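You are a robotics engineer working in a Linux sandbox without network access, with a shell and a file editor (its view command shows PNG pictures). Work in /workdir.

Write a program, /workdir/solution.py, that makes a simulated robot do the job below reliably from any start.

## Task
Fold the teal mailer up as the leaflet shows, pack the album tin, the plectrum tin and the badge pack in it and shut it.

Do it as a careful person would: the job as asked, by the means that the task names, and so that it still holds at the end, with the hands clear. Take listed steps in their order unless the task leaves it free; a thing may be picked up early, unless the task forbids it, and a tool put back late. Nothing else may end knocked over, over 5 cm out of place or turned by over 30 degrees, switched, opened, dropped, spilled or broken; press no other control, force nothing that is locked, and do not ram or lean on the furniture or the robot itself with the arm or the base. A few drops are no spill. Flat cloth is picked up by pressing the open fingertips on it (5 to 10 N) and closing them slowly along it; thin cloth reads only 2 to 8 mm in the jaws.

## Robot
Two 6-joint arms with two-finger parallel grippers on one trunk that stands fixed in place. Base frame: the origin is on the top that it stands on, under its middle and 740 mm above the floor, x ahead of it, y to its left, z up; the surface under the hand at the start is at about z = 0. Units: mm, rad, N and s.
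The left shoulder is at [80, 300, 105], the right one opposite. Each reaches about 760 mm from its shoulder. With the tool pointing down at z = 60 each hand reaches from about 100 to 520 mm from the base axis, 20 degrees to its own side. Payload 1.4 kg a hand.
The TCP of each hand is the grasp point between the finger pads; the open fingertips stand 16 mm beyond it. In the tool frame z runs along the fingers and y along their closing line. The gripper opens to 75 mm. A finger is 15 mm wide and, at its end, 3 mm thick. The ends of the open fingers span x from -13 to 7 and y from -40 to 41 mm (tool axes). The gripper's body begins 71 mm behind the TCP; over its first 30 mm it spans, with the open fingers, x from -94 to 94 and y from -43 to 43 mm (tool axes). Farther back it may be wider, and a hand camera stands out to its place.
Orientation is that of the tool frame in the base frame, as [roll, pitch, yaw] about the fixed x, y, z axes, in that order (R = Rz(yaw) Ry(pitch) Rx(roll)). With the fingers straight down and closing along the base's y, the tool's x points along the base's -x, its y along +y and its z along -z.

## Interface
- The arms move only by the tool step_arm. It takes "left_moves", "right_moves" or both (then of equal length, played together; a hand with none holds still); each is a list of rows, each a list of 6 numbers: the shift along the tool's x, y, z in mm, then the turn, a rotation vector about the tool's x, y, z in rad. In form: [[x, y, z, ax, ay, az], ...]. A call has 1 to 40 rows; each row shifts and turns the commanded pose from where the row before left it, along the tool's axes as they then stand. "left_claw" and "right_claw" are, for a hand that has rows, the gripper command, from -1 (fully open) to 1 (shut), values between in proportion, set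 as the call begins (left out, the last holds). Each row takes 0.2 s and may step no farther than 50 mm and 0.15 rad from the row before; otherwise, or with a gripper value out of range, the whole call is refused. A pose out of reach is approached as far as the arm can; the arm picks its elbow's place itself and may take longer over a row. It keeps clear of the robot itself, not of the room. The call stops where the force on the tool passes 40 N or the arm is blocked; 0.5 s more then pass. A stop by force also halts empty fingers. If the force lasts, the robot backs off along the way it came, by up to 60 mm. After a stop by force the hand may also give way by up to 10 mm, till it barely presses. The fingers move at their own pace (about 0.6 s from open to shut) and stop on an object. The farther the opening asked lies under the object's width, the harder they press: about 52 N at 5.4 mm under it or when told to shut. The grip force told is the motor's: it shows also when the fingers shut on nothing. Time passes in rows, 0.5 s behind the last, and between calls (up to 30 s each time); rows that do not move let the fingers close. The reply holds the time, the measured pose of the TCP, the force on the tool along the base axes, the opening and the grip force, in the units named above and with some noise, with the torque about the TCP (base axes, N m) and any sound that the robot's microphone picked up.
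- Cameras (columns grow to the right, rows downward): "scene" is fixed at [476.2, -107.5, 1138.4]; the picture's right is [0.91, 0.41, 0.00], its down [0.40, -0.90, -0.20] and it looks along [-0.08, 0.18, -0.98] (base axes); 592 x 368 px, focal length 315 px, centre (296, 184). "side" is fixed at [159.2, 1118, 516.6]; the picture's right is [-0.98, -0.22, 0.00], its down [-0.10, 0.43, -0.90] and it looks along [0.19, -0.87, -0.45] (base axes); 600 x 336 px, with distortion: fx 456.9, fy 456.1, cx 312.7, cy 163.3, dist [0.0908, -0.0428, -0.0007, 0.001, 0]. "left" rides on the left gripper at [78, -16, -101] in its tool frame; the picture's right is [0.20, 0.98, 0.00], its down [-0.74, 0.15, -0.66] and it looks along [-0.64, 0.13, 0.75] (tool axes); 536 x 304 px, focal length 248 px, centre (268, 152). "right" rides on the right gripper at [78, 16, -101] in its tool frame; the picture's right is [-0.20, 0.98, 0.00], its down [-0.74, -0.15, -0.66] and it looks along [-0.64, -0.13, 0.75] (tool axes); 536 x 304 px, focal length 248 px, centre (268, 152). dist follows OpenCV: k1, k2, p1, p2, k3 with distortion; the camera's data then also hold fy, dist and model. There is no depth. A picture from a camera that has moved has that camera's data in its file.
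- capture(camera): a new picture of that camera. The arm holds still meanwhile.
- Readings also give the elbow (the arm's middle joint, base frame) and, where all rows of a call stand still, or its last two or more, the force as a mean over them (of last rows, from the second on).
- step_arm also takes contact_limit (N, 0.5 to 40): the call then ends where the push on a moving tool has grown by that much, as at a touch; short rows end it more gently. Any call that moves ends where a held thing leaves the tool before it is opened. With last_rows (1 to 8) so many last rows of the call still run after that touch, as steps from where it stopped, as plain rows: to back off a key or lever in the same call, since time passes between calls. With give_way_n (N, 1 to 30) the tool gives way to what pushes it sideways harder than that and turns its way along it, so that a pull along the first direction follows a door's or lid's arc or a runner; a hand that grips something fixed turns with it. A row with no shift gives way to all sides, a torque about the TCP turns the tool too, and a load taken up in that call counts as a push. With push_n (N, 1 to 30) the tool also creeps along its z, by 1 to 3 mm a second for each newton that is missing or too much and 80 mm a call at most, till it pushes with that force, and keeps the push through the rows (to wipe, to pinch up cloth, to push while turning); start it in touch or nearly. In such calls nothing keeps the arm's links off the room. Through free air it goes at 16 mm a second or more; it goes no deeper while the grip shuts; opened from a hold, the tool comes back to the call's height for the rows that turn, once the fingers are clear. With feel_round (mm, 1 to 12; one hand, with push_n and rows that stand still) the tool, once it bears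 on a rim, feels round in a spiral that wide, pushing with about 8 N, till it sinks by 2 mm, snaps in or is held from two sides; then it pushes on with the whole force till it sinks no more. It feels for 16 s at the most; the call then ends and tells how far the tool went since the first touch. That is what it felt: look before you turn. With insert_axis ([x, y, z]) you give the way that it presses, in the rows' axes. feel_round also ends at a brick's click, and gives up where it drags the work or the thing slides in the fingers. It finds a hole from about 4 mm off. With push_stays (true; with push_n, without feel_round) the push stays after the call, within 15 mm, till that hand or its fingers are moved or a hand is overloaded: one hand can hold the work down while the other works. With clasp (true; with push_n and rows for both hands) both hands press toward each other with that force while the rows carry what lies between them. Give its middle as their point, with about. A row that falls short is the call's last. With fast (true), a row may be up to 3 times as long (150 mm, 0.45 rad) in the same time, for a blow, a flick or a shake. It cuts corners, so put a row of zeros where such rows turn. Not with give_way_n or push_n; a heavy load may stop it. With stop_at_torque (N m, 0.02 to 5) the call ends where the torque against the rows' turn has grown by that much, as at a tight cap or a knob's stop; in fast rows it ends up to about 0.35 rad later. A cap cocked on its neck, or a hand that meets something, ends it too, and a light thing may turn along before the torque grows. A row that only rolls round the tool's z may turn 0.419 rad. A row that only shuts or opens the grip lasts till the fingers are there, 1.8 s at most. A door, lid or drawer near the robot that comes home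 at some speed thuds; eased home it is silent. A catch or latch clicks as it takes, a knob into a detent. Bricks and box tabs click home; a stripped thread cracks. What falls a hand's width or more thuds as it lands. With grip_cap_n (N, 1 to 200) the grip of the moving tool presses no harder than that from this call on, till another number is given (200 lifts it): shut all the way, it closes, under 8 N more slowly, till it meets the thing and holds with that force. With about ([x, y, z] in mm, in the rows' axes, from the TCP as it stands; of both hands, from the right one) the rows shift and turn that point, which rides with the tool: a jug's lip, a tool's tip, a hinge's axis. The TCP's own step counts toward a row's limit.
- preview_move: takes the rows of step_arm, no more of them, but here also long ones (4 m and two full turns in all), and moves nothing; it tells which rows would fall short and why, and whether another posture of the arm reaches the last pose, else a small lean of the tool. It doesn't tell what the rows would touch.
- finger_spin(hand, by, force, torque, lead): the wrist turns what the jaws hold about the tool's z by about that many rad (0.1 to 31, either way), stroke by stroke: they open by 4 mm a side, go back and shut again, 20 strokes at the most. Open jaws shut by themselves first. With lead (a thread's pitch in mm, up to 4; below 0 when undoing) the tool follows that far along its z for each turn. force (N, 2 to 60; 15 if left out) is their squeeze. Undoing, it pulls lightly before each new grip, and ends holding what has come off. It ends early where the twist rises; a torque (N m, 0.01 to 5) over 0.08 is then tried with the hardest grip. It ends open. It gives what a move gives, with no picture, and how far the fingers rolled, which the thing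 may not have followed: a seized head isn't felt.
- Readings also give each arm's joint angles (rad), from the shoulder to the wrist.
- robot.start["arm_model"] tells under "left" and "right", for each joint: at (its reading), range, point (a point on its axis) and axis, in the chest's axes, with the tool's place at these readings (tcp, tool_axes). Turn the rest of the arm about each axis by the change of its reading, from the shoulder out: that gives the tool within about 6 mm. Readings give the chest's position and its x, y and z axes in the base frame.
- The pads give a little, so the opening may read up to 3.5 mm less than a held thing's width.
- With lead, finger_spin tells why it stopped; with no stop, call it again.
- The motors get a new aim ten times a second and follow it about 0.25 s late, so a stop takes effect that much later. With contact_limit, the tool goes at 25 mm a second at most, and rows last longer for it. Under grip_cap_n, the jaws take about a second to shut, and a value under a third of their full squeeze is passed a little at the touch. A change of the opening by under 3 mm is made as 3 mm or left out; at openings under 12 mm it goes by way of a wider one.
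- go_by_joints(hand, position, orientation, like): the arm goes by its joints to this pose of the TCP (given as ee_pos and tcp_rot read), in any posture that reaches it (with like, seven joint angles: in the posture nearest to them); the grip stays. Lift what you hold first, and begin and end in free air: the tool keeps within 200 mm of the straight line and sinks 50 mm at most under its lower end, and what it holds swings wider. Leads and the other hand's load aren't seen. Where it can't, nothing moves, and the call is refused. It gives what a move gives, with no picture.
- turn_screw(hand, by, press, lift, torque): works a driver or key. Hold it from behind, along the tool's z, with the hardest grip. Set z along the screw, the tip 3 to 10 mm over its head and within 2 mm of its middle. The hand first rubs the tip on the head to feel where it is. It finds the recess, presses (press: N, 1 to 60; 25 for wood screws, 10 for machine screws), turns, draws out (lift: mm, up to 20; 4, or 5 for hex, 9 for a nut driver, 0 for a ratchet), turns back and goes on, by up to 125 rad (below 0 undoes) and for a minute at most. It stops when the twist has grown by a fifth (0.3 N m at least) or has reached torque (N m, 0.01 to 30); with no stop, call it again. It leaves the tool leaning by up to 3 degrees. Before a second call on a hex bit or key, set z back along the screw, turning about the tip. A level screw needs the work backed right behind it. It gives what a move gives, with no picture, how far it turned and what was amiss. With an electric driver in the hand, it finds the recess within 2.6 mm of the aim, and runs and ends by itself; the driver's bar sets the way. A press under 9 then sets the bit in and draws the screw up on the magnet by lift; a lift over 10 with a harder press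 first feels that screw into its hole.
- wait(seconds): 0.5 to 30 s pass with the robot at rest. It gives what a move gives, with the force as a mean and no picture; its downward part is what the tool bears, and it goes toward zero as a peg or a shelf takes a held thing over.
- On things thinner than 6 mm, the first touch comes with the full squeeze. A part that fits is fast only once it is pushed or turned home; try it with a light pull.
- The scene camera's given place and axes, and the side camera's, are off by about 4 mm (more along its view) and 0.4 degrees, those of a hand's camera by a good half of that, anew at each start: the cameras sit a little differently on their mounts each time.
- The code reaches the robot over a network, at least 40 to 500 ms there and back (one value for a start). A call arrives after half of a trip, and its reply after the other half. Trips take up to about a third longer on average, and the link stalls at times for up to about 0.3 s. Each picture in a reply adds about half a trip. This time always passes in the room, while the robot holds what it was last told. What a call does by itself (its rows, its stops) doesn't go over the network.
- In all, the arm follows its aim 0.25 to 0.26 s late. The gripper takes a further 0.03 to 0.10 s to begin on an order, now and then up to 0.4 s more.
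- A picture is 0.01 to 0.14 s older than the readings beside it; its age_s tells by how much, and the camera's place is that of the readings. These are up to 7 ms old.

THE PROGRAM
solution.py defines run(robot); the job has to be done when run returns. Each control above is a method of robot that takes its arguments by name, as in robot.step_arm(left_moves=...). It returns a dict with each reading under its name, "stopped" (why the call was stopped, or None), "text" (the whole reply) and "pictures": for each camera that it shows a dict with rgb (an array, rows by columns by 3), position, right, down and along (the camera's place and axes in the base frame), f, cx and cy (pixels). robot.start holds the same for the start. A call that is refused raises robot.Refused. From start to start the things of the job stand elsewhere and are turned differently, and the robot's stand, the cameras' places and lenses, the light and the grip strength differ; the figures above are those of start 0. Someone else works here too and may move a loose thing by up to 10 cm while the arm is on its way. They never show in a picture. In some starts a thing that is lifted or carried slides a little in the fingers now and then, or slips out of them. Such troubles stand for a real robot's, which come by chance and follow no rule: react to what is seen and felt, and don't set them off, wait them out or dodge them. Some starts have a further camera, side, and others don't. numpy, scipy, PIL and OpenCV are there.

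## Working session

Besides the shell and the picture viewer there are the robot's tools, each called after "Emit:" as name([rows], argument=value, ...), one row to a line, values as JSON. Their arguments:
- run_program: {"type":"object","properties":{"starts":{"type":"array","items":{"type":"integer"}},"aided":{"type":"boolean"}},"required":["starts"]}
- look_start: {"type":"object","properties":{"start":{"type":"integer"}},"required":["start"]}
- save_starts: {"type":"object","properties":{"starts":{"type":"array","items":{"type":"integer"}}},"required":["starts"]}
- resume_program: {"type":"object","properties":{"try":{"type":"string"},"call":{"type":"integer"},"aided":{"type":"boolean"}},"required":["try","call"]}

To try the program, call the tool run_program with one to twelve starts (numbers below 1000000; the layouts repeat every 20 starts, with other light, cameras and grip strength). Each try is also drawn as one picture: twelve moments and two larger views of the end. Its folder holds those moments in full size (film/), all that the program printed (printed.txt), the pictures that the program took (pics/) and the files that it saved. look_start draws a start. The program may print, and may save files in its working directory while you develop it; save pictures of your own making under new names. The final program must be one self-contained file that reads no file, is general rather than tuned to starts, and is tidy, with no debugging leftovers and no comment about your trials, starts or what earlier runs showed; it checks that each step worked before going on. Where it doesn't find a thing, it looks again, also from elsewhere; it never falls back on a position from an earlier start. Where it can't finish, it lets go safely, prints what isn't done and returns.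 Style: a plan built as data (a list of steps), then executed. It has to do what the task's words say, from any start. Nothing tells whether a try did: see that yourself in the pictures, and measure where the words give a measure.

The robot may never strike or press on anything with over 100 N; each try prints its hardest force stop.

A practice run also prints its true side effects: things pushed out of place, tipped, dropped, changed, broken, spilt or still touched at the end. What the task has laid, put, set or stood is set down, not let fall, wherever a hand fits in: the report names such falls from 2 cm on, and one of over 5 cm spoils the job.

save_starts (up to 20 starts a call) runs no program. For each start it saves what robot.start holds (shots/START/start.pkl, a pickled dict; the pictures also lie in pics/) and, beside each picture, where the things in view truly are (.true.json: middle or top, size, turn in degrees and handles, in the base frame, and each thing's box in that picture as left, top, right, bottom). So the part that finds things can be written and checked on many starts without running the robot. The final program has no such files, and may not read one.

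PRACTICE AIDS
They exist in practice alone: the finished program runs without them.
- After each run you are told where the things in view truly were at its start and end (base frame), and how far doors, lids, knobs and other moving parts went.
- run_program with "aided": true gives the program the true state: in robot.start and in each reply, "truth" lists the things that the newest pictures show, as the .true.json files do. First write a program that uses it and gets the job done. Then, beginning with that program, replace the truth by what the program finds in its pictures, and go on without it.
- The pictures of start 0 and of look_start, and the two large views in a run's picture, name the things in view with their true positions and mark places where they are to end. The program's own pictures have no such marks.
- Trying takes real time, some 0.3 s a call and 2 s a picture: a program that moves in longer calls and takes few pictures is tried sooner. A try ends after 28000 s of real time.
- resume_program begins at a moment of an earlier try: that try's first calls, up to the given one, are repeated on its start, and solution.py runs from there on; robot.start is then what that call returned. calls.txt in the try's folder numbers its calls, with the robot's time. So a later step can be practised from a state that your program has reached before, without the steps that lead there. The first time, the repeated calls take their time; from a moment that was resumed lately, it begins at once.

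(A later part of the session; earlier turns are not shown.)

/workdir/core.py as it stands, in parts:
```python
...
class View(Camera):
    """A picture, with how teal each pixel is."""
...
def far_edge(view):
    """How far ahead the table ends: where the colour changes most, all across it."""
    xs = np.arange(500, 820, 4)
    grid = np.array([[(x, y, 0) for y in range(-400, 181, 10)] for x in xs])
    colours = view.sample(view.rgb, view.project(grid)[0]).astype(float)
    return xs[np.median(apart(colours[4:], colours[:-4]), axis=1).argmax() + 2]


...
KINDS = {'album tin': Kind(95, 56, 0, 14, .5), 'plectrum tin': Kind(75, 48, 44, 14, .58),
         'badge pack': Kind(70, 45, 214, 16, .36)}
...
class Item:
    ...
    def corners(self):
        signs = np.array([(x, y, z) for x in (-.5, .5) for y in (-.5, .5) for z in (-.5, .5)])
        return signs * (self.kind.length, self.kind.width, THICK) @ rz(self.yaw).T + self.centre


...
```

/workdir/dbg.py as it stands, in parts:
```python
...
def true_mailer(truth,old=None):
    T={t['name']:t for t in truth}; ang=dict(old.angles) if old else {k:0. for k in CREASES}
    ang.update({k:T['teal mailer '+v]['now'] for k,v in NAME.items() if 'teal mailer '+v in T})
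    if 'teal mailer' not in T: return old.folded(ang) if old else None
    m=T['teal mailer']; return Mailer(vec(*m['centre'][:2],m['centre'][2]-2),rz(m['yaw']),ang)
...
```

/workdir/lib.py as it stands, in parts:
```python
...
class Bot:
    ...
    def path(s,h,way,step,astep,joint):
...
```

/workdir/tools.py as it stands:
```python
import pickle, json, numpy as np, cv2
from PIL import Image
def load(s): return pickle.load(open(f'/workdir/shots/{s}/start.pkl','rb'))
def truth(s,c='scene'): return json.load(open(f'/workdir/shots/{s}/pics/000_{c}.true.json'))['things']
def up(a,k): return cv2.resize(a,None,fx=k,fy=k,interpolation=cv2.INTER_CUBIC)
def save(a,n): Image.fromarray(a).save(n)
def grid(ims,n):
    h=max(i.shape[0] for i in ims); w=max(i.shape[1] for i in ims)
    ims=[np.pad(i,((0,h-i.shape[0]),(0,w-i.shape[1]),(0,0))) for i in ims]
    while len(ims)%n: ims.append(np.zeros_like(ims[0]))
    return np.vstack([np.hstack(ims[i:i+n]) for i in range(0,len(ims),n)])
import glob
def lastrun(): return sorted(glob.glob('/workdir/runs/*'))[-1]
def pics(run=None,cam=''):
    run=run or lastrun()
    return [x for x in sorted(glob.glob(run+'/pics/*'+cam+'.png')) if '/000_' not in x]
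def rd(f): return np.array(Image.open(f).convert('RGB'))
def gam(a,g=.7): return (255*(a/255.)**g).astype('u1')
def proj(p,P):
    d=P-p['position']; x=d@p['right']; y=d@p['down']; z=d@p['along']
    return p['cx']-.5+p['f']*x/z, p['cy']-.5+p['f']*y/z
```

```bash
cd /workdir && sed -n 331,650p src/f_steps.py; cat src/g_plan.py
```

```text
    start_crease(rig, 'right', 'front', -25)
    axes = leaning(Y, 45, 180)
    for force in (19, 23, 26):
        rig.approach('right', 0, (-25, -155, 25), axes)
        rig.move('right', [rig.at((-25, -145, 4), axes), rig.at((-25, -119, 4), axes)], step=10)
        arc = [behind(rig, 'front', -25, axes, angle, 58, 4) for angle in (25, 40, 55, 70, 85, 100, 115, 130, 140)]
        rig.move('right', arc, lead=False)
        rig.move('right', [behind(rig, 'front', -25, axes, *press) for press in ((150, 58, 10), (160, 58, force))], 6, lead=False)
        rig.move('right', [rig.at((-25, y, z), axes) for y, z in ((-30, 45), (-70, 75), (-125, 105))])
        rig.belief.expect({'front': 80})
        rig.inspect('right', {'front': (0, 105), 'left front ear': (-45, 10), 'right front ear': (-45, 10)})
        if rig.angle('front') > 72:
            return let_go(rig, 'left')
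        start_crease(rig, 'right', 'front', -25)
    raise Trouble('the front wall does not stay up')


def fold_back(rig):
    """Carries tuck flap, lid and back wall over on one finger, and presses the crease till the wall stays upright."""
    if rig.angle('back') < 8:
        lift_tuck(rig)
    hold_down(rig, 'right', (-160, 15), leaning(X, 25, -90), 18)
    axes = leaning(-Y, 50, 180)

    def push(steps, step):
        rig.move('left', [behind(rig, 'back', -55, axes, *each) for each in steps], step, lead=False)
    for force in (27, 30, 32):
        if rig.angle('back') < 50:
            rig.approach('left', 0, (-55, 340, 35), axes)
            rig.move('left', [rig.at((-55, 330, 4), axes), rig.at((-55, 298, 4), axes)], step=12)
            push([(angle, radius, 240 / radius) for angle, radius in (
                (8, 238), (16, 236), (25, 233), (35, 230), (45, 226), (55, 222), (65, 218), (80, 214), (100, 210),
                (95, 150), (92, 100), (90, 60))], 20)
        else:
            rig.approach('left', 0, (-55, 150, 55), axes)
        push([(angle, 58, 4) for angle in (90, 105, 120, 130, 140)], 15)
        push([(150, 58, 12), (155, 58, 20), (150, 58, 8), (155, 58, 20), (158, 58, force - 4)], 8)
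        push([(155, 58, 10), (160, 58, force - 4), (162, 58, force)], 8)
        rig.move('left', [rig.at((-55, y, z), axes) for y, z in ((30, 42), (75, 62), (160, 85))])
        rig.belief.expect({'back': 90, 'left back ear': -25, 'right back ear': -25})
        rig.inspect('left', {'back': (0, 108), 'left back ear': (-55, 10), 'right back ear': (-55, 10)})
        if rig.angle('back') > 88:
            return let_go(rig, 'right')
    raise Trouble('the back wall does not stay upright')


# ---------------------------------------------------------------- holding the box by its front wall

def pinch_front(rig, hand, x, camera, forward):
    let_go(rig, hand)

    def grasp(radius):
        angle = rig.angle('front')
        return (x, -59 - radius * cs(angle)[0], 1.5 + radius * cs(angle)[1]), rx(90 - angle) @ upright(camera, forward), TCP
    rig.approach(hand, 49, *grasp(118))
    rig.move(hand, [rig.at(*grasp(100)), rig.at(*grasp(58))])
    rig.grip(hand, 0)
    require(rig.width(hand) < 8, 'the front wall is not between the fingers')
    rig.hands[hand].pinch = (x, camera)
    rig.belief.loosen(3)


def hold_front(rig, hand):
    """Has this hand, and only this one, hold the front wall at its own side."""
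    let_go(rig, OTHER[hand])
    grasp = (55 * SIDE[hand], 90 - 90 * SIDE[hand])
    if rig.hands[hand].pinch != grasp:
        pinch_front(rig, hand, *grasp, 30)


def swing(rig, hand, point, axis, angle):
    """Turns the hand about an axis given in the mailer's frame."""
    place, axes = rig.belief.arm(hand).pose(rig.hands[hand].q)
    pivot = rig.at(point, np.eye(3))
    turn = turned(pivot.axes @ axis * np.radians(angle))
    rig.move(hand, [Aim(pivot.place + turn @ (place - pivot.place), turn @ axes, TCP)], step=6, rest=1)


def carry(rig, hand, goal, yaw):
    """Drags the box by its front wall."""
    rig.go_home(OTHER[hand])
    (origin, _), turn = rig.frame(), wrap(yaw - rig.belief.mean[5])
    place, axes = rig.belief.arm(hand).pose(rig.hands[hand].q)
    aims = [Aim(origin + (goal - origin) * f + rz(turn * f) @ (place - origin) + 2 * Z, rz(turn * f) @ axes, TCP)
            for f in np.linspace(0, 1, max(2, int(abs(turn) / 6), int(apart(goal, origin) / 15)) + 1)]
    rig.move(hand, aims + [raised(aims[-1], -2)], step=30, rest=1)
    rig.belief.lay(goal, yaw, 6)
    rig.inspect(OTHER[hand], {'front': (55, 100), 'back': (60, 105)})


def turn_box(rig):
    """Turns the box so that its front is toward the robot and a hand can work at each side."""
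    goal = vec(318, 0, 0)
    for _ in range(4):
        yaw = wrap(rig.belief.mean[5])
        if abs(yaw + 90) < 5 and apart(rig.frame()[0], goal) < 12:
            return
        if yaw > -40:
            pinch_front(rig, 'right', -20, 180, 10)
            carry(rig, 'right', vec(320, -30, 0), -55)
        else:
            hold_front(rig, 'right')
            carry(rig, 'right', goal, -90)
    raise Trouble('the box does not turn with the hand')


# ---------------------------------------------------------------- ears and side walls

# Fingertip paths at the right side (x, y, z, down, back, roll); they are mirrored for the left.
EAR_PATHS = {
    'back ear': ([(185, 115, 65, 40, 12, -20), (122, 105, 26, 40, 12, -20), (133, 52, 24, 40, 12, -20),
                  (120, 29, 24, 40, 12, -20), (95, 22, 27, 40, 24, -20), (73, 33, 29, 40, 36, -20),
                  (62, 47, 28, 40, 36, -20), (58, 57, 26, 40, 36, -20), (56, 64, 25, 40, 36, -20)],
                 [(62, 25, 45, 40, 36, -20), (80, 10, 95, 40, 30, -20), (150, 0, 110, 40, 20, -20)]),
    'front ear': ([(160, -112, 70, 40, -15, 80), (122, -102, 40, 40, -15, 80), (133, -54, 36, 40, -15, 80),
                   (120, -31, 36, 40, -15, 80), (95, -22, 37, 40, -15, 80), (73, -28, 37, 40, -15, 80),
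                   (62, -41, 36, 40, -24, 80), (58, -52, 36, 40, -24, 80), (56, -60, 36, 40, -24, 80)],
                  [(62, -25, 50, 40, -20, 80), (80, -10, 100, 40, -15, 80), (150, 0, 110, 40, -15, 80)])}


def sweep_finger(rig, hand, path):
    there, back = ([((SIDE[hand] * x, y, z), inward(hand, *angles)) for x, y, z, *angles in leg] for leg in path)
    rig.approach(hand, 0, *there[0])
    rig.move(hand, [rig.at(*pose) for pose in there], step=12, rest=1)
    rig.move(hand, [rig.at(*pose) for pose in back])


def fold_ear(rig, hand, ear):
    """Sweeps an ear round until it lies against its own wall; it springs back to about a right angle."""
    crease = f'{hand} {ear}'
    for _ in range(3):
        if rig.angle(crease) < 72:
            hold_front(rig, OTHER[hand])
            sweep_finger(rig, hand, EAR_PATHS[ear])
            rig.belief.expect({crease: 83})
            rig.inspect(hand, {'back': (55, 105), crease: (-50, 110)})
    require(rig.angle(crease) >= 72, f'the {crease} does not stay in')


def square_up(rig, hand):
    """Sets front and back wall upright, so that the side wall will pass between them and over the ears."""
    holder = OTHER[hand]
    hold_front(rig, holder)
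    for _ in range(4):
        rig.inspect(hand, {'front': (60, 100), 'back': (55, 105)})
        if abs(rig.angle('front') - 87) > 2.5:
            swing(rig, holder, (0, -59, 1.5), X, rig.angle('front') - 87)
            rig.belief.expect({'front': 87})
        elif rig.angle('back') < 86:
            y = 85 + 125 / np.tan(np.radians(rig.angle('back')))
            sweep_finger(rig, hand, ([(190, y, 125, 35, 20, 0), (130, y, 125, 35, 20, 0), (128, 62, 142, 35, 10, 0)],
                                     [(128, 100, 140, 35, 10, 0), (200, 100, 140, 35, 10, 0)]))
            rig.belief.expect({'back': 90})
        else:
            return


def roll_wall(rig, hand):
    """Raises a side wall and rolls it over the ears and down inside, with the open hand astride it."""
    side, holder = SIDE[hand], OTHER[hand]

    def pose(x, z, tilt, opening=0, forward=10, push=(0, 0)):
        """For the outer fingertip."""
        return (side * x, -12, z), ry(side * tilt) @ upright(-90, forward), (0, side * opening / 2, 16), (side * push[0], 0, push[1])

    def go(poses, step=12, **options):
        rig.move(hand, [rig.at(*each) for each in poses], step, **options)

    def under(angle):
        return 98.3 + 128 * cs(angle)[0] + 4 * cs(angle)[1], 1.5 + 128 * cs(angle)[1] - 4 * cs(angle)[0]

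    def over(angle):
        return 95 - 52 * cs(angle)[1] + 4 * cs(angle)[0], 74.5 + 52 * cs(angle)[0] + 4 * cs(angle)[1]
    rig.approach(hand, 0, *pose(275, 45, 55))
    go([pose(272, 12, 55)])
    swing(rig, holder, (-side * 98, 0, 0), Y, -side * 7)
    go([pose(228, 12, 55), pose(*under(12), 55)])
    swing(rig, holder, (-side * 98, 0, 0), Y, side * 7)
    go([pose(*under(angle), 55) for angle in (22, 35)])
    go([pose(*under(35), 55, OPEN)], opening=OPEN)
    go([pose(*under(angle), 45, OPEN) for angle in (50, 65, 80, 90, 98)], 14)
    go([pose(*over(angle), tilt, OPEN, 28, -2 * np.array(cs(angle))) for angle, tilt in ((30, 38), (50, 28), (70, 18), (90, 8))])
    go([pose(x, z, 0, OPEN, 28, (1, -3)) for x, z in ((44, 65), (45, 52), (49, 38), (56, 25))], 10)


def latch(rig, hand):
    """Pinches the rolled wall flat, then draws it down with a light grip until both tabs click into the floor."""
    def go(z, force=0, step=10, **options):
        rig.move(hand, [rig.at((SIDE[hand] * 95, -12, z), upright(-90, 28), push=-force * Z)], step, **options)
    rig.clicks = 0
    for cap in (200, 35, 35):
        go(32, opening=0, cap=cap, rest=4)
        rig.grip(hand, 15)
        if rig.clicks < 2:
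            rig.grip(hand, 0, cap=8, rows=6)
        for force in (16, 24, 28):
            if rig.clicks < 2:
                go(27, force, 5, rest=1, lead=False)
        go(30)
        if rig.clicks >= 2:
            break
    rig.grip(hand, 38, rows=4)
    go(105, step=20)


def fold_side(rig, hand):
    for ear in EAR_PATHS:
        fold_ear(rig, hand, ear)
    square_up(rig, hand)
    roll_wall(rig, hand)
    latch(rig, hand)
    latched = {f'{hand} outer': 90, f'{hand} top': 80, f'{hand} inner': 99, f'{hand} front ear': 90, f'{hand} back ear': 90}
    rig.belief.expect(latched, 1)
    if rig.clicks < 2:
        rig.inspect(hand, {f'{hand} outer': (0, 100), f'{hand} top': (0, 95), f'{hand} inner': (0, 105)})
        raise Trouble(f'the tabs of the {hand} wall did not click')
    rig.belief.fast += latched
    rig.inspect(hand)
    let_go(rig, OTHER[hand])


# ---------------------------------------------------------------- the lid

def on_lid(rig, lean, place, axes, point=TIP, push=TCP):
    """An aim given for the lid standing upright, as it is when the lid leans that far forward."""
    back = rig.angle('back')
    hinge = vec(0, 60.5 + 72.8 * cs(back)[0], 1.5 + 72.8 * cs(back)[1])
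    return rig.at(hinge + rx(lean) @ (vec(*place) - (0, 60.5, 74.3)), rx(lean) @ axes, point, push)


def fold_left_wing(rig):
    """Folds the left wing flat on the lid with the open hand, and keeps the two pinched as a handle."""
    hold_front(rig, 'right')
    axes, z = inward('left', 20, 0, 90), 130
    finger = (0, -OPEN / 2 * np.sign(axes[1, 1]), 16)

    def at_wing(angle, radius=48):
        return rig.at((-87 - radius * cs(angle)[0], 64 - radius * cs(angle)[1], z), axes, finger)
    rig.approach('left', OPEN, (-178, 95, z), inward('left', 28, 15, 90), finger)
    rig.move('left', [at_wing(-28, 52)] + [at_wing(angle) for angle in (0, 20, 45, 70, 90, 110, 125, 135)], step=14)
    rig.move('left', [on_lid(rig, 0, (-58, 61, z), axes)], step=30, opening=0, rest=4)
    rig.hands['left'].pinch = 'wing'
    rig.belief.expect({'left wing': 172, 'lid': 90 - rig.angle('back')})
    let_go(rig, 'right')


def fold_right_wing(rig):
    """Pushes the right wing in and holds it there while the left hand lowers the lid far enough to catch it."""
    def at_wing(angle, lean=0, radius=46):
        place = (87 + radius * cs(angle)[0] + 4 * cs(angle)[1], 64 - radius * cs(angle)[1] + 4 * cs(angle)[0], 134)
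        return on_lid(rig, lean, place, rx(-lean) @ inward('right', 30, np.interp(angle, [-25, 90], [0, 15]), 70))

    def handle(lean):
        return on_lid(rig, lean, (-58, 61, 130), inward('left', 20, 0, 90))
    rig.approach('right', 0, (178, 92, 134), inward('right', 30, 15, 70))
    rig.move('right', [at_wing(-28, 0, 52)] + [at_wing(angle) for angle in (0, 20, 45, 70, 90, 112)], step=14)
    leans = range(5, 41, 5)
    rig.move_both({'left': [handle(lean) for lean in leans], 'right': [at_wing(112, lean) for lean in leans]}, step=25)
    last = at_wing(112, 40)
    rig.move_both({'left': [handle(45)], 'right': [last._replace(place=last.place + rig.frame()[1] @ (70, -10, 25))]}, step=20)
    rig.belief.expect({'right wing': 90, 'lid': 135 - rig.angle('back')})
    rig.inspect('right', {'lid': (20, 65), 'tuck': (-5, 100), 'right wing': (-10, 115)})


def tuck_in(rig):
    """Bends the tuck flap under between the right hand's fingers, and leads it down behind the front wall."""
    def on_tuck(bend, lean, radius):
        return on_lid(rig, lean, (25, 60.5 - radius * cs(bend)[1] + 2 * cs(bend)[0],
                                  189.3 + radius * cs(bend)[0] + 2 * cs(bend)[1]), np.eye(3)).place

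    def on_top(lean, radius, x=25):
        return on_lid(rig, lean, (x, 62.5, 189.3 - radius), np.eye(3)).place
    R = rig.frame()[1]
    finger = vec(0, -OPEN / 2 * np.sign(upright(0)[1, 1]), 16)

    def pushing(bend, lean, force=4.5):
        slope = lean + bend
        axes = rx(np.interp(slope, [50, 125], [15, 0])) @ upright(0, np.interp(slope, [50, 125], [45, 35]))
        return Aim(on_tuck(bend, lean, 54), R @ axes, finger, R @ vec(0, -cs(slope)[0], -cs(slope)[1]) * force)

    def astride(bend, lean, force):
        low, high = on_tuck(bend, lean, 48), on_top(lean, 48)
        _, y, z = (high - low) @ R
        return Aim((low + high) / 2, R @ rx(np.degrees(np.arctan2(z, y))) @ upright(0, 35), TIP, -force * Z)
    lean = rig.angle('lid') + rig.angle('back') - 90
    rig.travel('right', rig.at((25, -48, 222), rx(15) @ upright(0, 48), finger), OPEN)
    rig.move('right', [pushing(-5, lean, 0)] + [pushing(bend, lean) for bend in (10, 30, 50, 65, 82)], step=14)
    for bend in (90, 100, 112, 124):
        rig.move('right', [astride(bend, lean, 3)], 8, opening=apart(on_tuck(bend, lean, 48), on_top(lean, 48)), rest=1)
    place, axes = rig.belief.arm('left').pose(rig.hands['left'].q)
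    rig.move('left', [Aim(place + R @ rx(lean) @ (0, 4, 0), axes, TCP)], opening=24, rest=3)
    rig.move('left', [Aim(place + R @ rx(lean) @ (-60, 4, 20), axes, TCP)])
    rig.hands['left'].pinch = None
    rig.belief.expect({'left wing': 90, 'tuck': 118})
    presser = inward('left', 50, 25, 90)
    rig.travel('left', rig.at((-130, -20, 160), presser))
    rig.move('right', [astride(124, lean, 4) for lean in (50, 55, 60, 65)], step=8)
    rig.move('left', [Aim(on_top(45, 30, -55), R @ presser), Aim(on_top(66, 30, -55), R @ presser, TIP, -4 * Z)])
    last = astride(124, 65, 0)
    rig.move('right', [last], opening=OPEN, rest=3)
    rig.move('right', [last._replace(place=last.place + R @ (20, -22, 50)), rig.at((130, -20, 190), upright(0, 20))], step=30)
    rig.move('left', [Aim(on_top(lean, 30, -55), R @ presser, TIP, -force * Z)
                      for lean, force in ((72, 4), (80, 5), (88, 6), (90, 12), (90, 18))], step=8, rest=1)
    rig.move('left', [Aim(on_top(90, 30, -55), R @ presser), rig.at((-55, -30, 110), presser), rig.at((-150, -40, 160), presser)], 10)
    rig.belief.expect({'lid': 90, 'tuck': 90, 'left wing': 90, 'right wing': 90}, 3)
    rig.inspect('left', {'lid': (20, 95)})
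    require(rig.angle('lid') + rig.angle('back') > 175, 'the lid does not stay shut')


def clear_hands(rig):
    for hand in HANDS:
        let_go(rig, hand)
        rig.go_home(hand)


# ---------------------------------------------------------------- the plan

PLAN = [
    ('find the mailer', find_mailer),
    ('line the cameras up', calibrate, 3),
    ('lay the things aside', clear_table),
    ('slide the mailer into place', slide),
    ('line the cameras up there', calibrate, 4),
    ('lift the edge of the tuck flap', lift_tuck),
    ('fold up the front wall', fold_front),
    ('fold up the back wall', fold_back),
    ('turn the box', turn_box),
    ('fold in the left back ear', fold_ear, 'left', 'back ear'),
    ('fold in the left front ear', fold_ear, 'left', 'front ear'),
    ('fold in the right back ear', fold_ear, 'right', 'back ear'),
    ('fold in the right front ear', fold_ear, 'right', 'front ear'),
    ('roll the right wall', fold_side, 'right'),
    ('roll the left wall', fold_side, 'left'),
    ('pack the album tin', pack, 'album tin'),
    ('pack the plectrum tin', pack, 'plectrum tin'),
    ('pack the badge pack', pack, 'badge pack'),
    ('fold the left wing', fold_left_wing),
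    ('fold the right wing', fold_right_wing),
    ('tuck the flap in and shut the lid', tuck_in),
    ('take the hands away', clear_hands),
]
TRIES = 3


def recover(rig):
    """Frees both hands after a mishap."""
    for hand in HANDS:
        own = rig.hands[hand]
        if own.item and not -6 < rig.width(hand) - KINDS[own.item[0]].width < 3:
            own.item = None
        if own.pinch:
            let_go(rig, hand)
        rig.back_out(hand)


def perform(rig, what, action, *arguments):
    for attempt in range(TRIES):
        try:
            if attempt:
                recover(rig)
            action(rig, *arguments)
            return True
        except Trouble as trouble:
            print(f'Trying to {what}: {trouble}.')
    return False


def run(robot):
    rig = Rig(robot)
    for index, step in enumerate(PLAN):
        if not perform(rig, *step):
            perform(rig, 'let go', recover)
            perform(rig, *PLAN[-1])
            print('Not done:', '; '.join(what for what, *_ in PLAN[index:-1]))
            return
    print('The mailer is folded, packed and shut.')
```

```bash
cd /workdir && cat dev.py; cat build.py; cat L; cat V; cat tmp/fake.py; cat tmp/st.py
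```

```text
"""dev harness: logs truth beside belief, saves state at step starts, resumes."""
import os
os.environ['OMP_NUM_THREADS']=os.environ['OPENBLAS_NUM_THREADS']='1'
import sys,glob,time,traceback,inspect as _insp
import core
from dbg import *
cv2.setNumThreads(1)
try:
    import threadpoolctl; threadpoolctl.threadpool_limits(1)
except Exception: pass
class Spy:
    def __init__(s,robot): s.r=robot; s.start=robot.start; s.n=0; s.true=None; s.T={}; s.t=robot.start['t']; s.f=open('log.txt','a',buffering=1); s.rig=None; s.Refused=robot.Refused; s.lastang={}; s.take(robot.start)
    def take(s,r):
        s.t=r.get('t',s.t)
        if 'truth' in r:
            s.true=true_mailer(r['truth'],s.true); s.T.update({t['name']:t for t in r['truth']})
    def log(s,*a): print(s.n,*a,file=s.f)
    def angs(s,changed=True):
        if s.true is None: return ''
        A={k:round(v) for k,v in s.true.angles.items()}; o=' '.join(f'{SHORT[k]}={v}' for k,v in A.items() if (abs(v-s.lastang.get(k,0))>=2 if changed else abs(v)>1))
        pose=(*s.true.place.round(),round(s.true.yaw))
        if not changed or np.abs(np.subtract(pose,s.lastang.get('pose',(0,0,0,0)))).max()>=2: o+=' @%d,%d,%d,%d'%pose; s.lastang['pose']=pose
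        s.lastang.update({k:v for k,v in A.items() if abs(v-s.lastang.get(k,0))>=2}); return o
    def where(s):
        return '>'.join(f.function for f in _insp.stack(0)[::-1] if f.filename.endswith('core.py') and f.function not in ('perform','play','move','go','both','move_both','journey','push','<lambda>','glance','picture'))
    def step_arm(s,**k):
        r=s.r.step_arm(**k); s.n+=1; s.take(r); rig=s.rig; o=''
        for h in HANDS:
            if h+'_moves' in k:
                H=rig.hands[h]; A=rig.belief.arm(h); p,R=A.pose(H.read_joints(r)); p1,R1=A.pose(H.q); M=rig.frame()[1]
                f=lambda v:','.join('%.0f'%x for x in v)
                o+=f" {h[0]}[{f(rig.local(p+R@TIP))}] e[{f((p+R@TIP-p1-R1@TIP)@M)}] F[{f(np.array(r[h+'_wrist_force'])@M)}]"+(f" w{r[h+'_gripper_width']:.1f}" if h+'_claw' in k else '')
        g=cmd_gap(rig)
        if g<15: o+=' GAP%.0f'%g
        o+=near(rig,{h:len(k[h+'_moves']) for h in HANDS if h+'_moves' in k})
        ex=[l for l in r['text'].split('\n') if not l.startswith(('t:','left_','right_','chest','left joints','right joints'))]
        s.log(s.where().split('>',1)[-1][-34:],o,s.angs(),*ex); return r
    def capture(s,**k):
        r=s.r.capture(**k); s.n+=1; s.take(r); return r
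    def __getattr__(s,n):
        def f(**k): r=getattr(s.r,n)(**k); s.n+=1; s.take(r); return r
        return f
_absorb=Belief.absorb; SPY=None
def absorb(self,views,watch):
    pre=(self.mean.copy(),self.cov.copy()); t0=time.process_time(); ok=_absorb(self,views,watch); s=SPY; m=self.mailer(); o=''
    if s.true is not None:
        o='d[%.0f,%.0f,%.1f]'%(*(m.place-s.true.place)[:2],wrap(m.yaw-s.true.yaw))
        o+=''.join(f" {SHORT[k]}:{m.angles[k]:.0f}/{s.true.angles[k]:.0f}"+('(%d,%d/%d%s)'%(*(self.tally@SWUNG[:,CREASES.index(k)]).ravel()[[0,2,3]],'' if self.sure_of(k) else '?') if k in (watch or {}) else '') for k in CREASES if k in (watch or {}) or abs(m.angles[k]-s.true.angles[k])>5)
    s.log('  LOOK' if ok else '  MISFIT',views[0].name,o,*['~'+SHORT[k] for k in self.misfits()])
    os.makedirs('looks',exist_ok=True)
    with open(f'looks/{s.n}.pkl','wb') as f: pickle.dump(dict(views=[{k:v for k,v in x.__dict__.items() if k not in ('excess','teal','covered')} for x in views],watch=watch,pre=pre,post=self.mean.copy(),true=s.true,arms=self.arms,ok=ok),f)
    return ok
Belief.absorb=absorb
def go(robot,src=None,until=None,plan=None,tries=1):
    global SPY
    core.TRIES=tries
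    spy=SPY=Spy(robot); first=0; plan=plan or core.PLAN; saves=[]
    if robot.start['t']>0:
        cands=[x for r in ([src] if isinstance(src,str) else src) for f in glob.glob(f'/workdir/runs/{r}_*/states.pkl') for x in pickle.load(open(f,'rb'))]
        x=min(cands,key=lambda x:abs(x['t']-robot.start['t'])+np.abs(np.subtract(x['rig']['readings']['left_joint angles'],robot.start['left_joint angles'])).sum()*10)
        rig=Rig.__new__(Rig); rig.__dict__.update(x['rig']); rig.robot=spy; spy.n=x['n']; spy.true=x['true']; spy.T=x['T']; first=[p[0] for p in plan].index(x['what'])
    else: rig=Rig(spy)
    spy.rig=rig; summary=[]
    core.print=lambda *a:(spy.log('!!',*a),summary.append('!%d %s'%(spy.n,' '.join(map(str,a)).split(': ',1)[-1])))
    try:
        for step in plan[first:]:
            spy.n+=0
            saves.append(copy.deepcopy(dict(what=step[0],n=spy.n,t=spy.t,true=spy.true,T=spy.T,rig={k:(v if k!='readings' else {a:b for a,b in v.items() if a!='pictures'}) for k,v in rig.__dict__.items() if k!='robot'})))
            pickle.dump(saves,open('states.pkl','wb'))
            spy.log('##',step[0],'t=%.0f'%spy.t,spy.angs(False))
            if step[0]==until: break
            if not perform(rig,*step): summary.append('FAILED '+step[0]); break
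    except Exception:
        spy.log(traceback.format_exc()); summary.append(traceback.format_exc()[-420:])
    spy.log('## END t=%.0f cpu=%.0f'%(spy.t,time.process_time()),spy.angs(False))
    print('\n'.join(summary[-6:])); print(spy.n,spy.angs(False))
def explain(rig,hand,q,opening=None):
    arm,own=rig.belief.arm(hand),rig.hands[hand].balls(opening); c,r=arm.balls(q,own); o,orr=rig.balls(OTHER[hand]); n=len(own)
    D={k:(Solids([s]).distance(c)-r).min() for k,s in [*zip(PANELS,rig.belief.mailer().slabs),*((k,i.slab()) for k,i in rig.items.items()),*zip(('pole','wall','behind','leaflet','leaflet2'),rig.fixtures)]}
    D.update(table=(c[:,2]-r).min(),other=(cdist(c,o)-r[:,None]-orr).min()-5,upper=(cdist(c[:n],c[n:n+4])-r[:n,None]-r[n:n+4]).min(),column=(apart(c[:n],arm.base+45*Z)-r[:n]-60).min())
    return {k:round(v) for k,v in sorted(D.items(),key=lambda x:x[1])[:2]}
def cmd_gap(rig):
    B=[]
    for h in HANDS:
        H=rig.hands[h]; B.append(H.arm.balls(H.arm.solve(*H.command,H.q)[0],hand_balls(h,H.opening)))
    return (cdist(B[0][0],B[1][0])-B[0][1][:,None]-B[1][1]).min()
def part(i,n): return ('fin' if i<n-19 else 'palm' if i<n-7 else 'wrist' if i<n-3 else 'cam') if i<n else 'upper' if i<n+5 else 'fore' if i<n+10 else 'J%d'%(i-n-6)
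def near(rig,moved):
    best={}; n=len(hand_balls('left',0))
    for j in range(1,max(moved.values())+1):
        B={h:rig.belief.arm(h).balls(rig.hands[h].trail[-j] if h in moved and len(rig.hands[h].trail)>=j else rig.hands[h].q,hand_balls(h,rig.hands[h].opening)) for h in HANDS}
        def note(k,D,f):
            i=np.unravel_index(D.argmin(),D.shape)
            if D[i]<best.get(k,(10,))[0]: best[k]=(D[i],f(*i))
        note('o',cdist(B['left'][0],B['right'][0])-B['left'][1][:,None]-B['right'][1],lambda a,b:'l%s-r%s'%(part(a,n),part(b,n)))
        for h in moved:
            c,r=B[h]; note(h+'s',cdist(c[:n],c[n:n+4])-r[:n,None]-r[n:n+4],lambda a,b:h[0]+part(a,n)+'-own')
            for name,f in zip(('pole','wall','behind','leaf','leaf'),rig.fixtures): note(h+name,Solids([f]).distance(c)-r,lambda a:h[0]+part(a,n)+'-'+name)
            note(h+'tab',c[n-19:,2]-r[n-19:],lambda a:h[0]+part(a+n-19,n)+'-table')
    return ''.join(' NEAR:%s%.0f'%(w,d) for d,w in best.values())
_journey=Rig.journey
def journey(rig,hand,goal,opening=None):
    e=explain(rig,hand,goal,opening)
    if min(e.values())<8: SPY.log('   TIGHT',hand,e,rig.belief.arm(hand).pose(goal)[0].round())
    return _journey(rig,hand,goal,opening)
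Rig.journey=journey
import glob
open('/workdir/core.py','w').write(''.join(open(f).read() for f in sorted(glob.glob('/workdir/src/*.py'))))
#!/bin/bash
# L run [from-call] [to-call] : compact log
f=$(ls -d /workdir/runs/$1_*|head -1)/log.txt
awk -v a=${2:-0} -v b=${3:-99999} '($1+0>=a && $1+0<=b) || $1+0==0 && a==0' $f | grep -vE "${SKIP:-vantage  |go_home>travel}" | sed -E 's/[a-z_>]*>([a-z_]+>[a-z_]+) /\1 /; s/-0([],])/0\1/g' | cut -c1-${W:-230}
#!/usr/bin/env python
"""V run n [n..]: overlays of looks -> tmp/v.png"""
import sys,glob; sys.path.insert(0,'/workdir')
from dbg import *
def views(d):
    out=[]
    for x in d['views']:
        v=View.__new__(View); v.__dict__.update(x); r,g,b=cv2.split(cv2.GaussianBlur(v.rgb.astype(np.float32),(0,0),.6)); v.excess=g-r-np.maximum(b-1.15*g,0)*1.5; v.teal=v.excess/(g+r+12); v.covered=None; out.append(v)
    return out
if __name__=='__main__':
    run=glob.glob(f'/workdir/runs/{sys.argv[1]}_*')[0]; ims=[]
    for n in sys.argv[2:]:
        d=pickle.load(open(f'{run}/looks/{n}.pkl','rb')); B=Belief(d['arms']); m=B.mailer(d['post'])
        for v in views(d):
            if v.name=='scene':
                c=v.project(m.place)[0].astype(int); im=overlay(v,m,3); x,y=np.clip(c[0]-90,0,v.size[0]-180)*3,np.clip(c[1]-70,0,v.size[1]-120)*3; ims.append(im[y:y+360,x:x+540])
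            else: ims.append(cv2.resize(overlay(v,m,2),None,fx=.6,fy=.6,interpolation=cv2.INTER_AREA))
    save(grid(ims,2),'/workdir/tmp/v.png')
"""kinematic dry run with a rendered mailer: catches code errors, reach and room problems"""
import sys,os; sys.path.insert(0,'/workdir'); os.makedirs('/tmp/dry',exist_ok=True); os.chdir('/tmp/dry')
if os.path.exists('log.txt'): os.remove('log.txt')
import dev, core
from dbg import *
from tools import load,truth
class Fake:
    class Refused(Exception): pass
    def __init__(s,n):
        s.start=load(n); s.S=dict(s.start); s.arm={h:Arm(s.S['arm_model'][h],vec(0,0,105)) for h in HANDS}; s.q={h:np.array(s.S[h+'_joint angles'])[JOINTS] for h in HANDS}
        s.pose={h:(np.array(s.S[h+'_ee_pos']),Rotation.from_euler('xyz',s.S[h+'_tcp_rot']).as_matrix()) for h in HANDS}; s.T={t['name']:t for t in truth(n)}; s.t=0; s.worst=0
    def capture(s,camera): return {'pictures':{camera:s.start['pictures'][camera]}}
    def step_arm(s,**k):
        rig=dev.SPY.rig
        for h in HANDS:
            for r in k.get(h+'_moves',[]):
                assert np.linalg.norm(r[:3])<=50 and np.linalg.norm(r[3:])<=.15
                p,R=s.pose[h]; s.pose[h]=(p+R@r[:3],R@turned(r[3:])); s.q[h],e=s.arm[h].solve(*s.pose[h],s.q[h])
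            if h+'_moves' in k:
                H=rig.hands[h]; m=min(s.arm[h].margin(q) for q in H.trail[-len(k[h+'_moves']):])
                if m<.06: dev.SPY.log('   MARGIN',h,round(m,2),np.minimum(H.q-H.arm.range[:,0],H.arm.range[:,1]-H.q).round(2))
                s.S[h+'_joint angles']=list(np.insert(H.q,2,0)); s.S[h+'_ee_pos']=s.pose[h][0]; s.n=len(k[h+'_moves'])
            if h+'_claw' in k:
                w=37.5*(1-k[h+'_claw']); near=[i for i in rig.items.values() if apart(i.centre,s.pose[h][0])<40]
                s.S[h+'_gripper_width']=max(w,near[0].kind.width if near else 0)
        s.t+=.2*s.n+.5; s.S.update(t=s.t,text='t: 1\nheard: click, click' if k.get('grip_cap_n')==8 else 't: 1'); return dict(s.S)
def main(n,until=None):
    F=Fake(n); m=true_mailer(truth(n)); st={'n':0}
    def search(B,view,reach,turn):
        if turn==180: B.lay(m.place,m.yaw,3)
    def absorb(B,views,watch): B.tally[:]=50; B.cov=np.diag(np.minimum(np.diag(B.cov),1)); return True
    items={k:Item(k,F.T[k]['centre'],F.T[k]['yaw']) for k in KINDS if k in F.T}
    for k,p in zip(KINDS,((330,-330),(450,-300),(400,-200))): items.setdefault(k,Item(k,(*p,8),30))
    rel=core.release
    def release(rig):
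        H=rig.hands['right']; items[H.item[0]]=Item(H.item[0],(*rig.tip('right',H.item[1][:,:3].mean(0))[:2],8),0); rel(rig)
    def draw_near(rig,item):
        dn(rig,item); items[item.name]=Item(item.name,item.centre-100*unit((item.centre-rig.hands['right'].arm.base)*(1,1,0)),item.yaw)
    dn=core.draw_near; core.draw_near=draw_near
    Belief.search=search; Belief.absorb=absorb; core.spot=lambda v,name,z=0:copy.copy(items[name]); core.release=release
    dev.go(F,until=until); core.release=rel; core.draw_near=dn
if __name__=='__main__':
    for n in sys.argv[2:]: main(int(n),sys.argv[1] or None)
import sys,glob; sys.path.insert(0,'/workdir')
from dbg import *
def state(run,what):
    x=[x for x in pickle.load(open(glob.glob(f'/workdir/runs/{run}_*/states.pkl')[0],'rb')) if x['what'].startswith(what)][-1]
    rig=Rig.__new__(Rig); rig.__dict__.update(x['rig']); return rig,x['true']
```

```bash
cd /workdir && nproc && free -g | head -2 && cat > tmp/lay.py <<'E'
import sys; sys.path.insert(0,'/workdir')
from dbg import *
from tools import load,truth
ims=[]
for n in range(20):
    T=truth(n); m=true_mailer(T); D={t['name']:t for t in T}
    S=load(n); far=far_edge(View('scene',S['pictures']['scene']))
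    print(n,m.place.round(),round(m.yaw),far,[ (k[:3],np.round(D[k]['centre'][:2]).tolist(),round(D[k]['yaw'])) for k in KINDS if k in D])
    im=np.full((330,260,3),255,np.uint8)
    P=lambda p:(int(130-p[1]*.25+0),int(250-p[0]*.3*.25/.3))
    for s,R,t in m.slabs: cv2.fillConvexPoly(im,np.array([P(c) for c in s.corners@R.T+t]),(0,150,140))
    for k in KINDS:
        if k in D:
            c=Item(k,D[k]['centre'],D[k]['yaw']).corners(); cv2.fillConvexPoly(im,cv2.convexHull(np.array([P(x) for x in c])),(200,60,60))
    cv2.circle(im,P((0,0)),13,(0,0,0),1)
    for y in (300,-300): cv2.circle(im,P((60,y)),12,(0,0,0),1)
    cv2.line(im,P((far,-500)),P((far,500)),(0,0,0),1)
    cv2.putText(im,str(n),(5,70),0,.6,(0,0,0),1); ims.append(im[50:280])
save(grid(ims,5),'/workdir/tmp/v.png')
E
python tmp/lay.py
```

```text
2
               total        used        free      shared  buff/cache   available
Mem:               3           0           3           0           0           3
0 [213.  84.   0.] -88 744 [('alb', [390.0, -226.0], -145), ('ple', [542.0, -287.0], -101), ('bad', [487.0, -135.0], 1)]
1 [294. 111.   0.] 75 736 [('alb', [399.0, -215.0], 30), ('ple', [449.0, -325.0], 87), ('bad', [525.0, -218.0], 129)]
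2 [416.  39.   0.] -93 732 [('alb', [189.0, -181.0], 125), ('ple', [548.0, -227.0], -93), ('bad', [302.0, -261.0], 136)]
3 [217.  71.   0.] -27 736 [('alb', [269.0, -165.0], 141), ('ple', [581.0, -293.0], 93), ('bad', [459.0, -163.0], -82)]
4 [173. 106.   0.] -122 728 [('alb', [178.0, -232.0], -84), ('ple', [440.0, -322.0], 26), ('bad', [312.0, -217.0], 167)]
5 [342.  38.   0.] -79 724 [('alb', [323.0, -285.0], -149), ('ple', [446.0, -351.0], 43), ('bad', [560.0, -186.0], -127)]
6 [372.  46.   0.] 86 740 [('alb', [336.0, -316.0], -13), ('ple', [110.0, -139.0], -116), ('bad', [555.0, -98.0], 98)]
7 [304. 211.   0.] 156 736 [('alb', [331.0, -138.0], -143), ('ple', [627.0, -93.0], 142), ('bad', [508.0, -142.0], 30)]
8 [257. 158.   0.] 8 584 [('alb', [126.0, -158.0], 173), ('ple', [274.0, -218.0], 149), ('bad', [250.0, -64.0], -37)]
9 [393.  31.   0.] -4 732 [('alb', [478.0, -208.0], 162), ('ple', [409.0, -322.0], 169), ('bad', [220.0, -146.0], 78)]
10 [328.  80.   0.] 20 732 [('alb', [518.0, -331.0], 165), ('ple', [285.0, -162.0], 111), ('bad', [577.0, -73.0], 48)]
11 [382. 129.   0.] 132 728 [('alb', [376.0, -341.0], -127), ('ple', [421.0, -141.0], -82), ('bad', [574.0, -215.0], 76)]
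12 [218.  58.   0.] -3 740 [('alb', [245.0, -298.0], -18), ('ple', [413.0, -234.0], 92), ('bad', [429.0, -117.0], 34)]
13 [221. 106.   0.] -137 740 [('alb', [172.0, -215.0], 159), ('ple', [321.0, -294.0], -130), ('bad', [573.0, -65.0], 34)]
14 [185. 136.   0.] 175 684 [('alb', [243.0, -288.0], -178), ('ple', [354.0, -378.0], 104), ('bad', [346.0, -175.0], -4)]
15 [346.  16.   0.] 37 724 [('alb', [278.0, -255.0], -164), ('ple', [376.0, -351.0], 163), ('bad', [472.0, -194.0], -41)]
16 [371. 120.   0.] 13 740 [('alb', [261.0, -226.0], 121), ('ple', [377.0, -272.0], 107), ('bad', [506.0, -113.0], 86)]
17 [310. 102.   0.] -95 724 [('alb', [199.0, -232.0], -86), ('ple', [345.0, -228.0], -33), ('bad', [492.0, -181.0], -99)]
18 [296. 179.   0.] 179 744 [('alb', [244.0, -201.0], -85), ('ple', [445.0, -129.0], -108), ('bad', [585.0, -63.0], 80)]
19 [268. 130.   0.] -114 732 [('alb', [531.0, -295.0], -3), ('ple', [295.0, -163.0], -131), ('bad', [494.0, -134.0], -35)]
```

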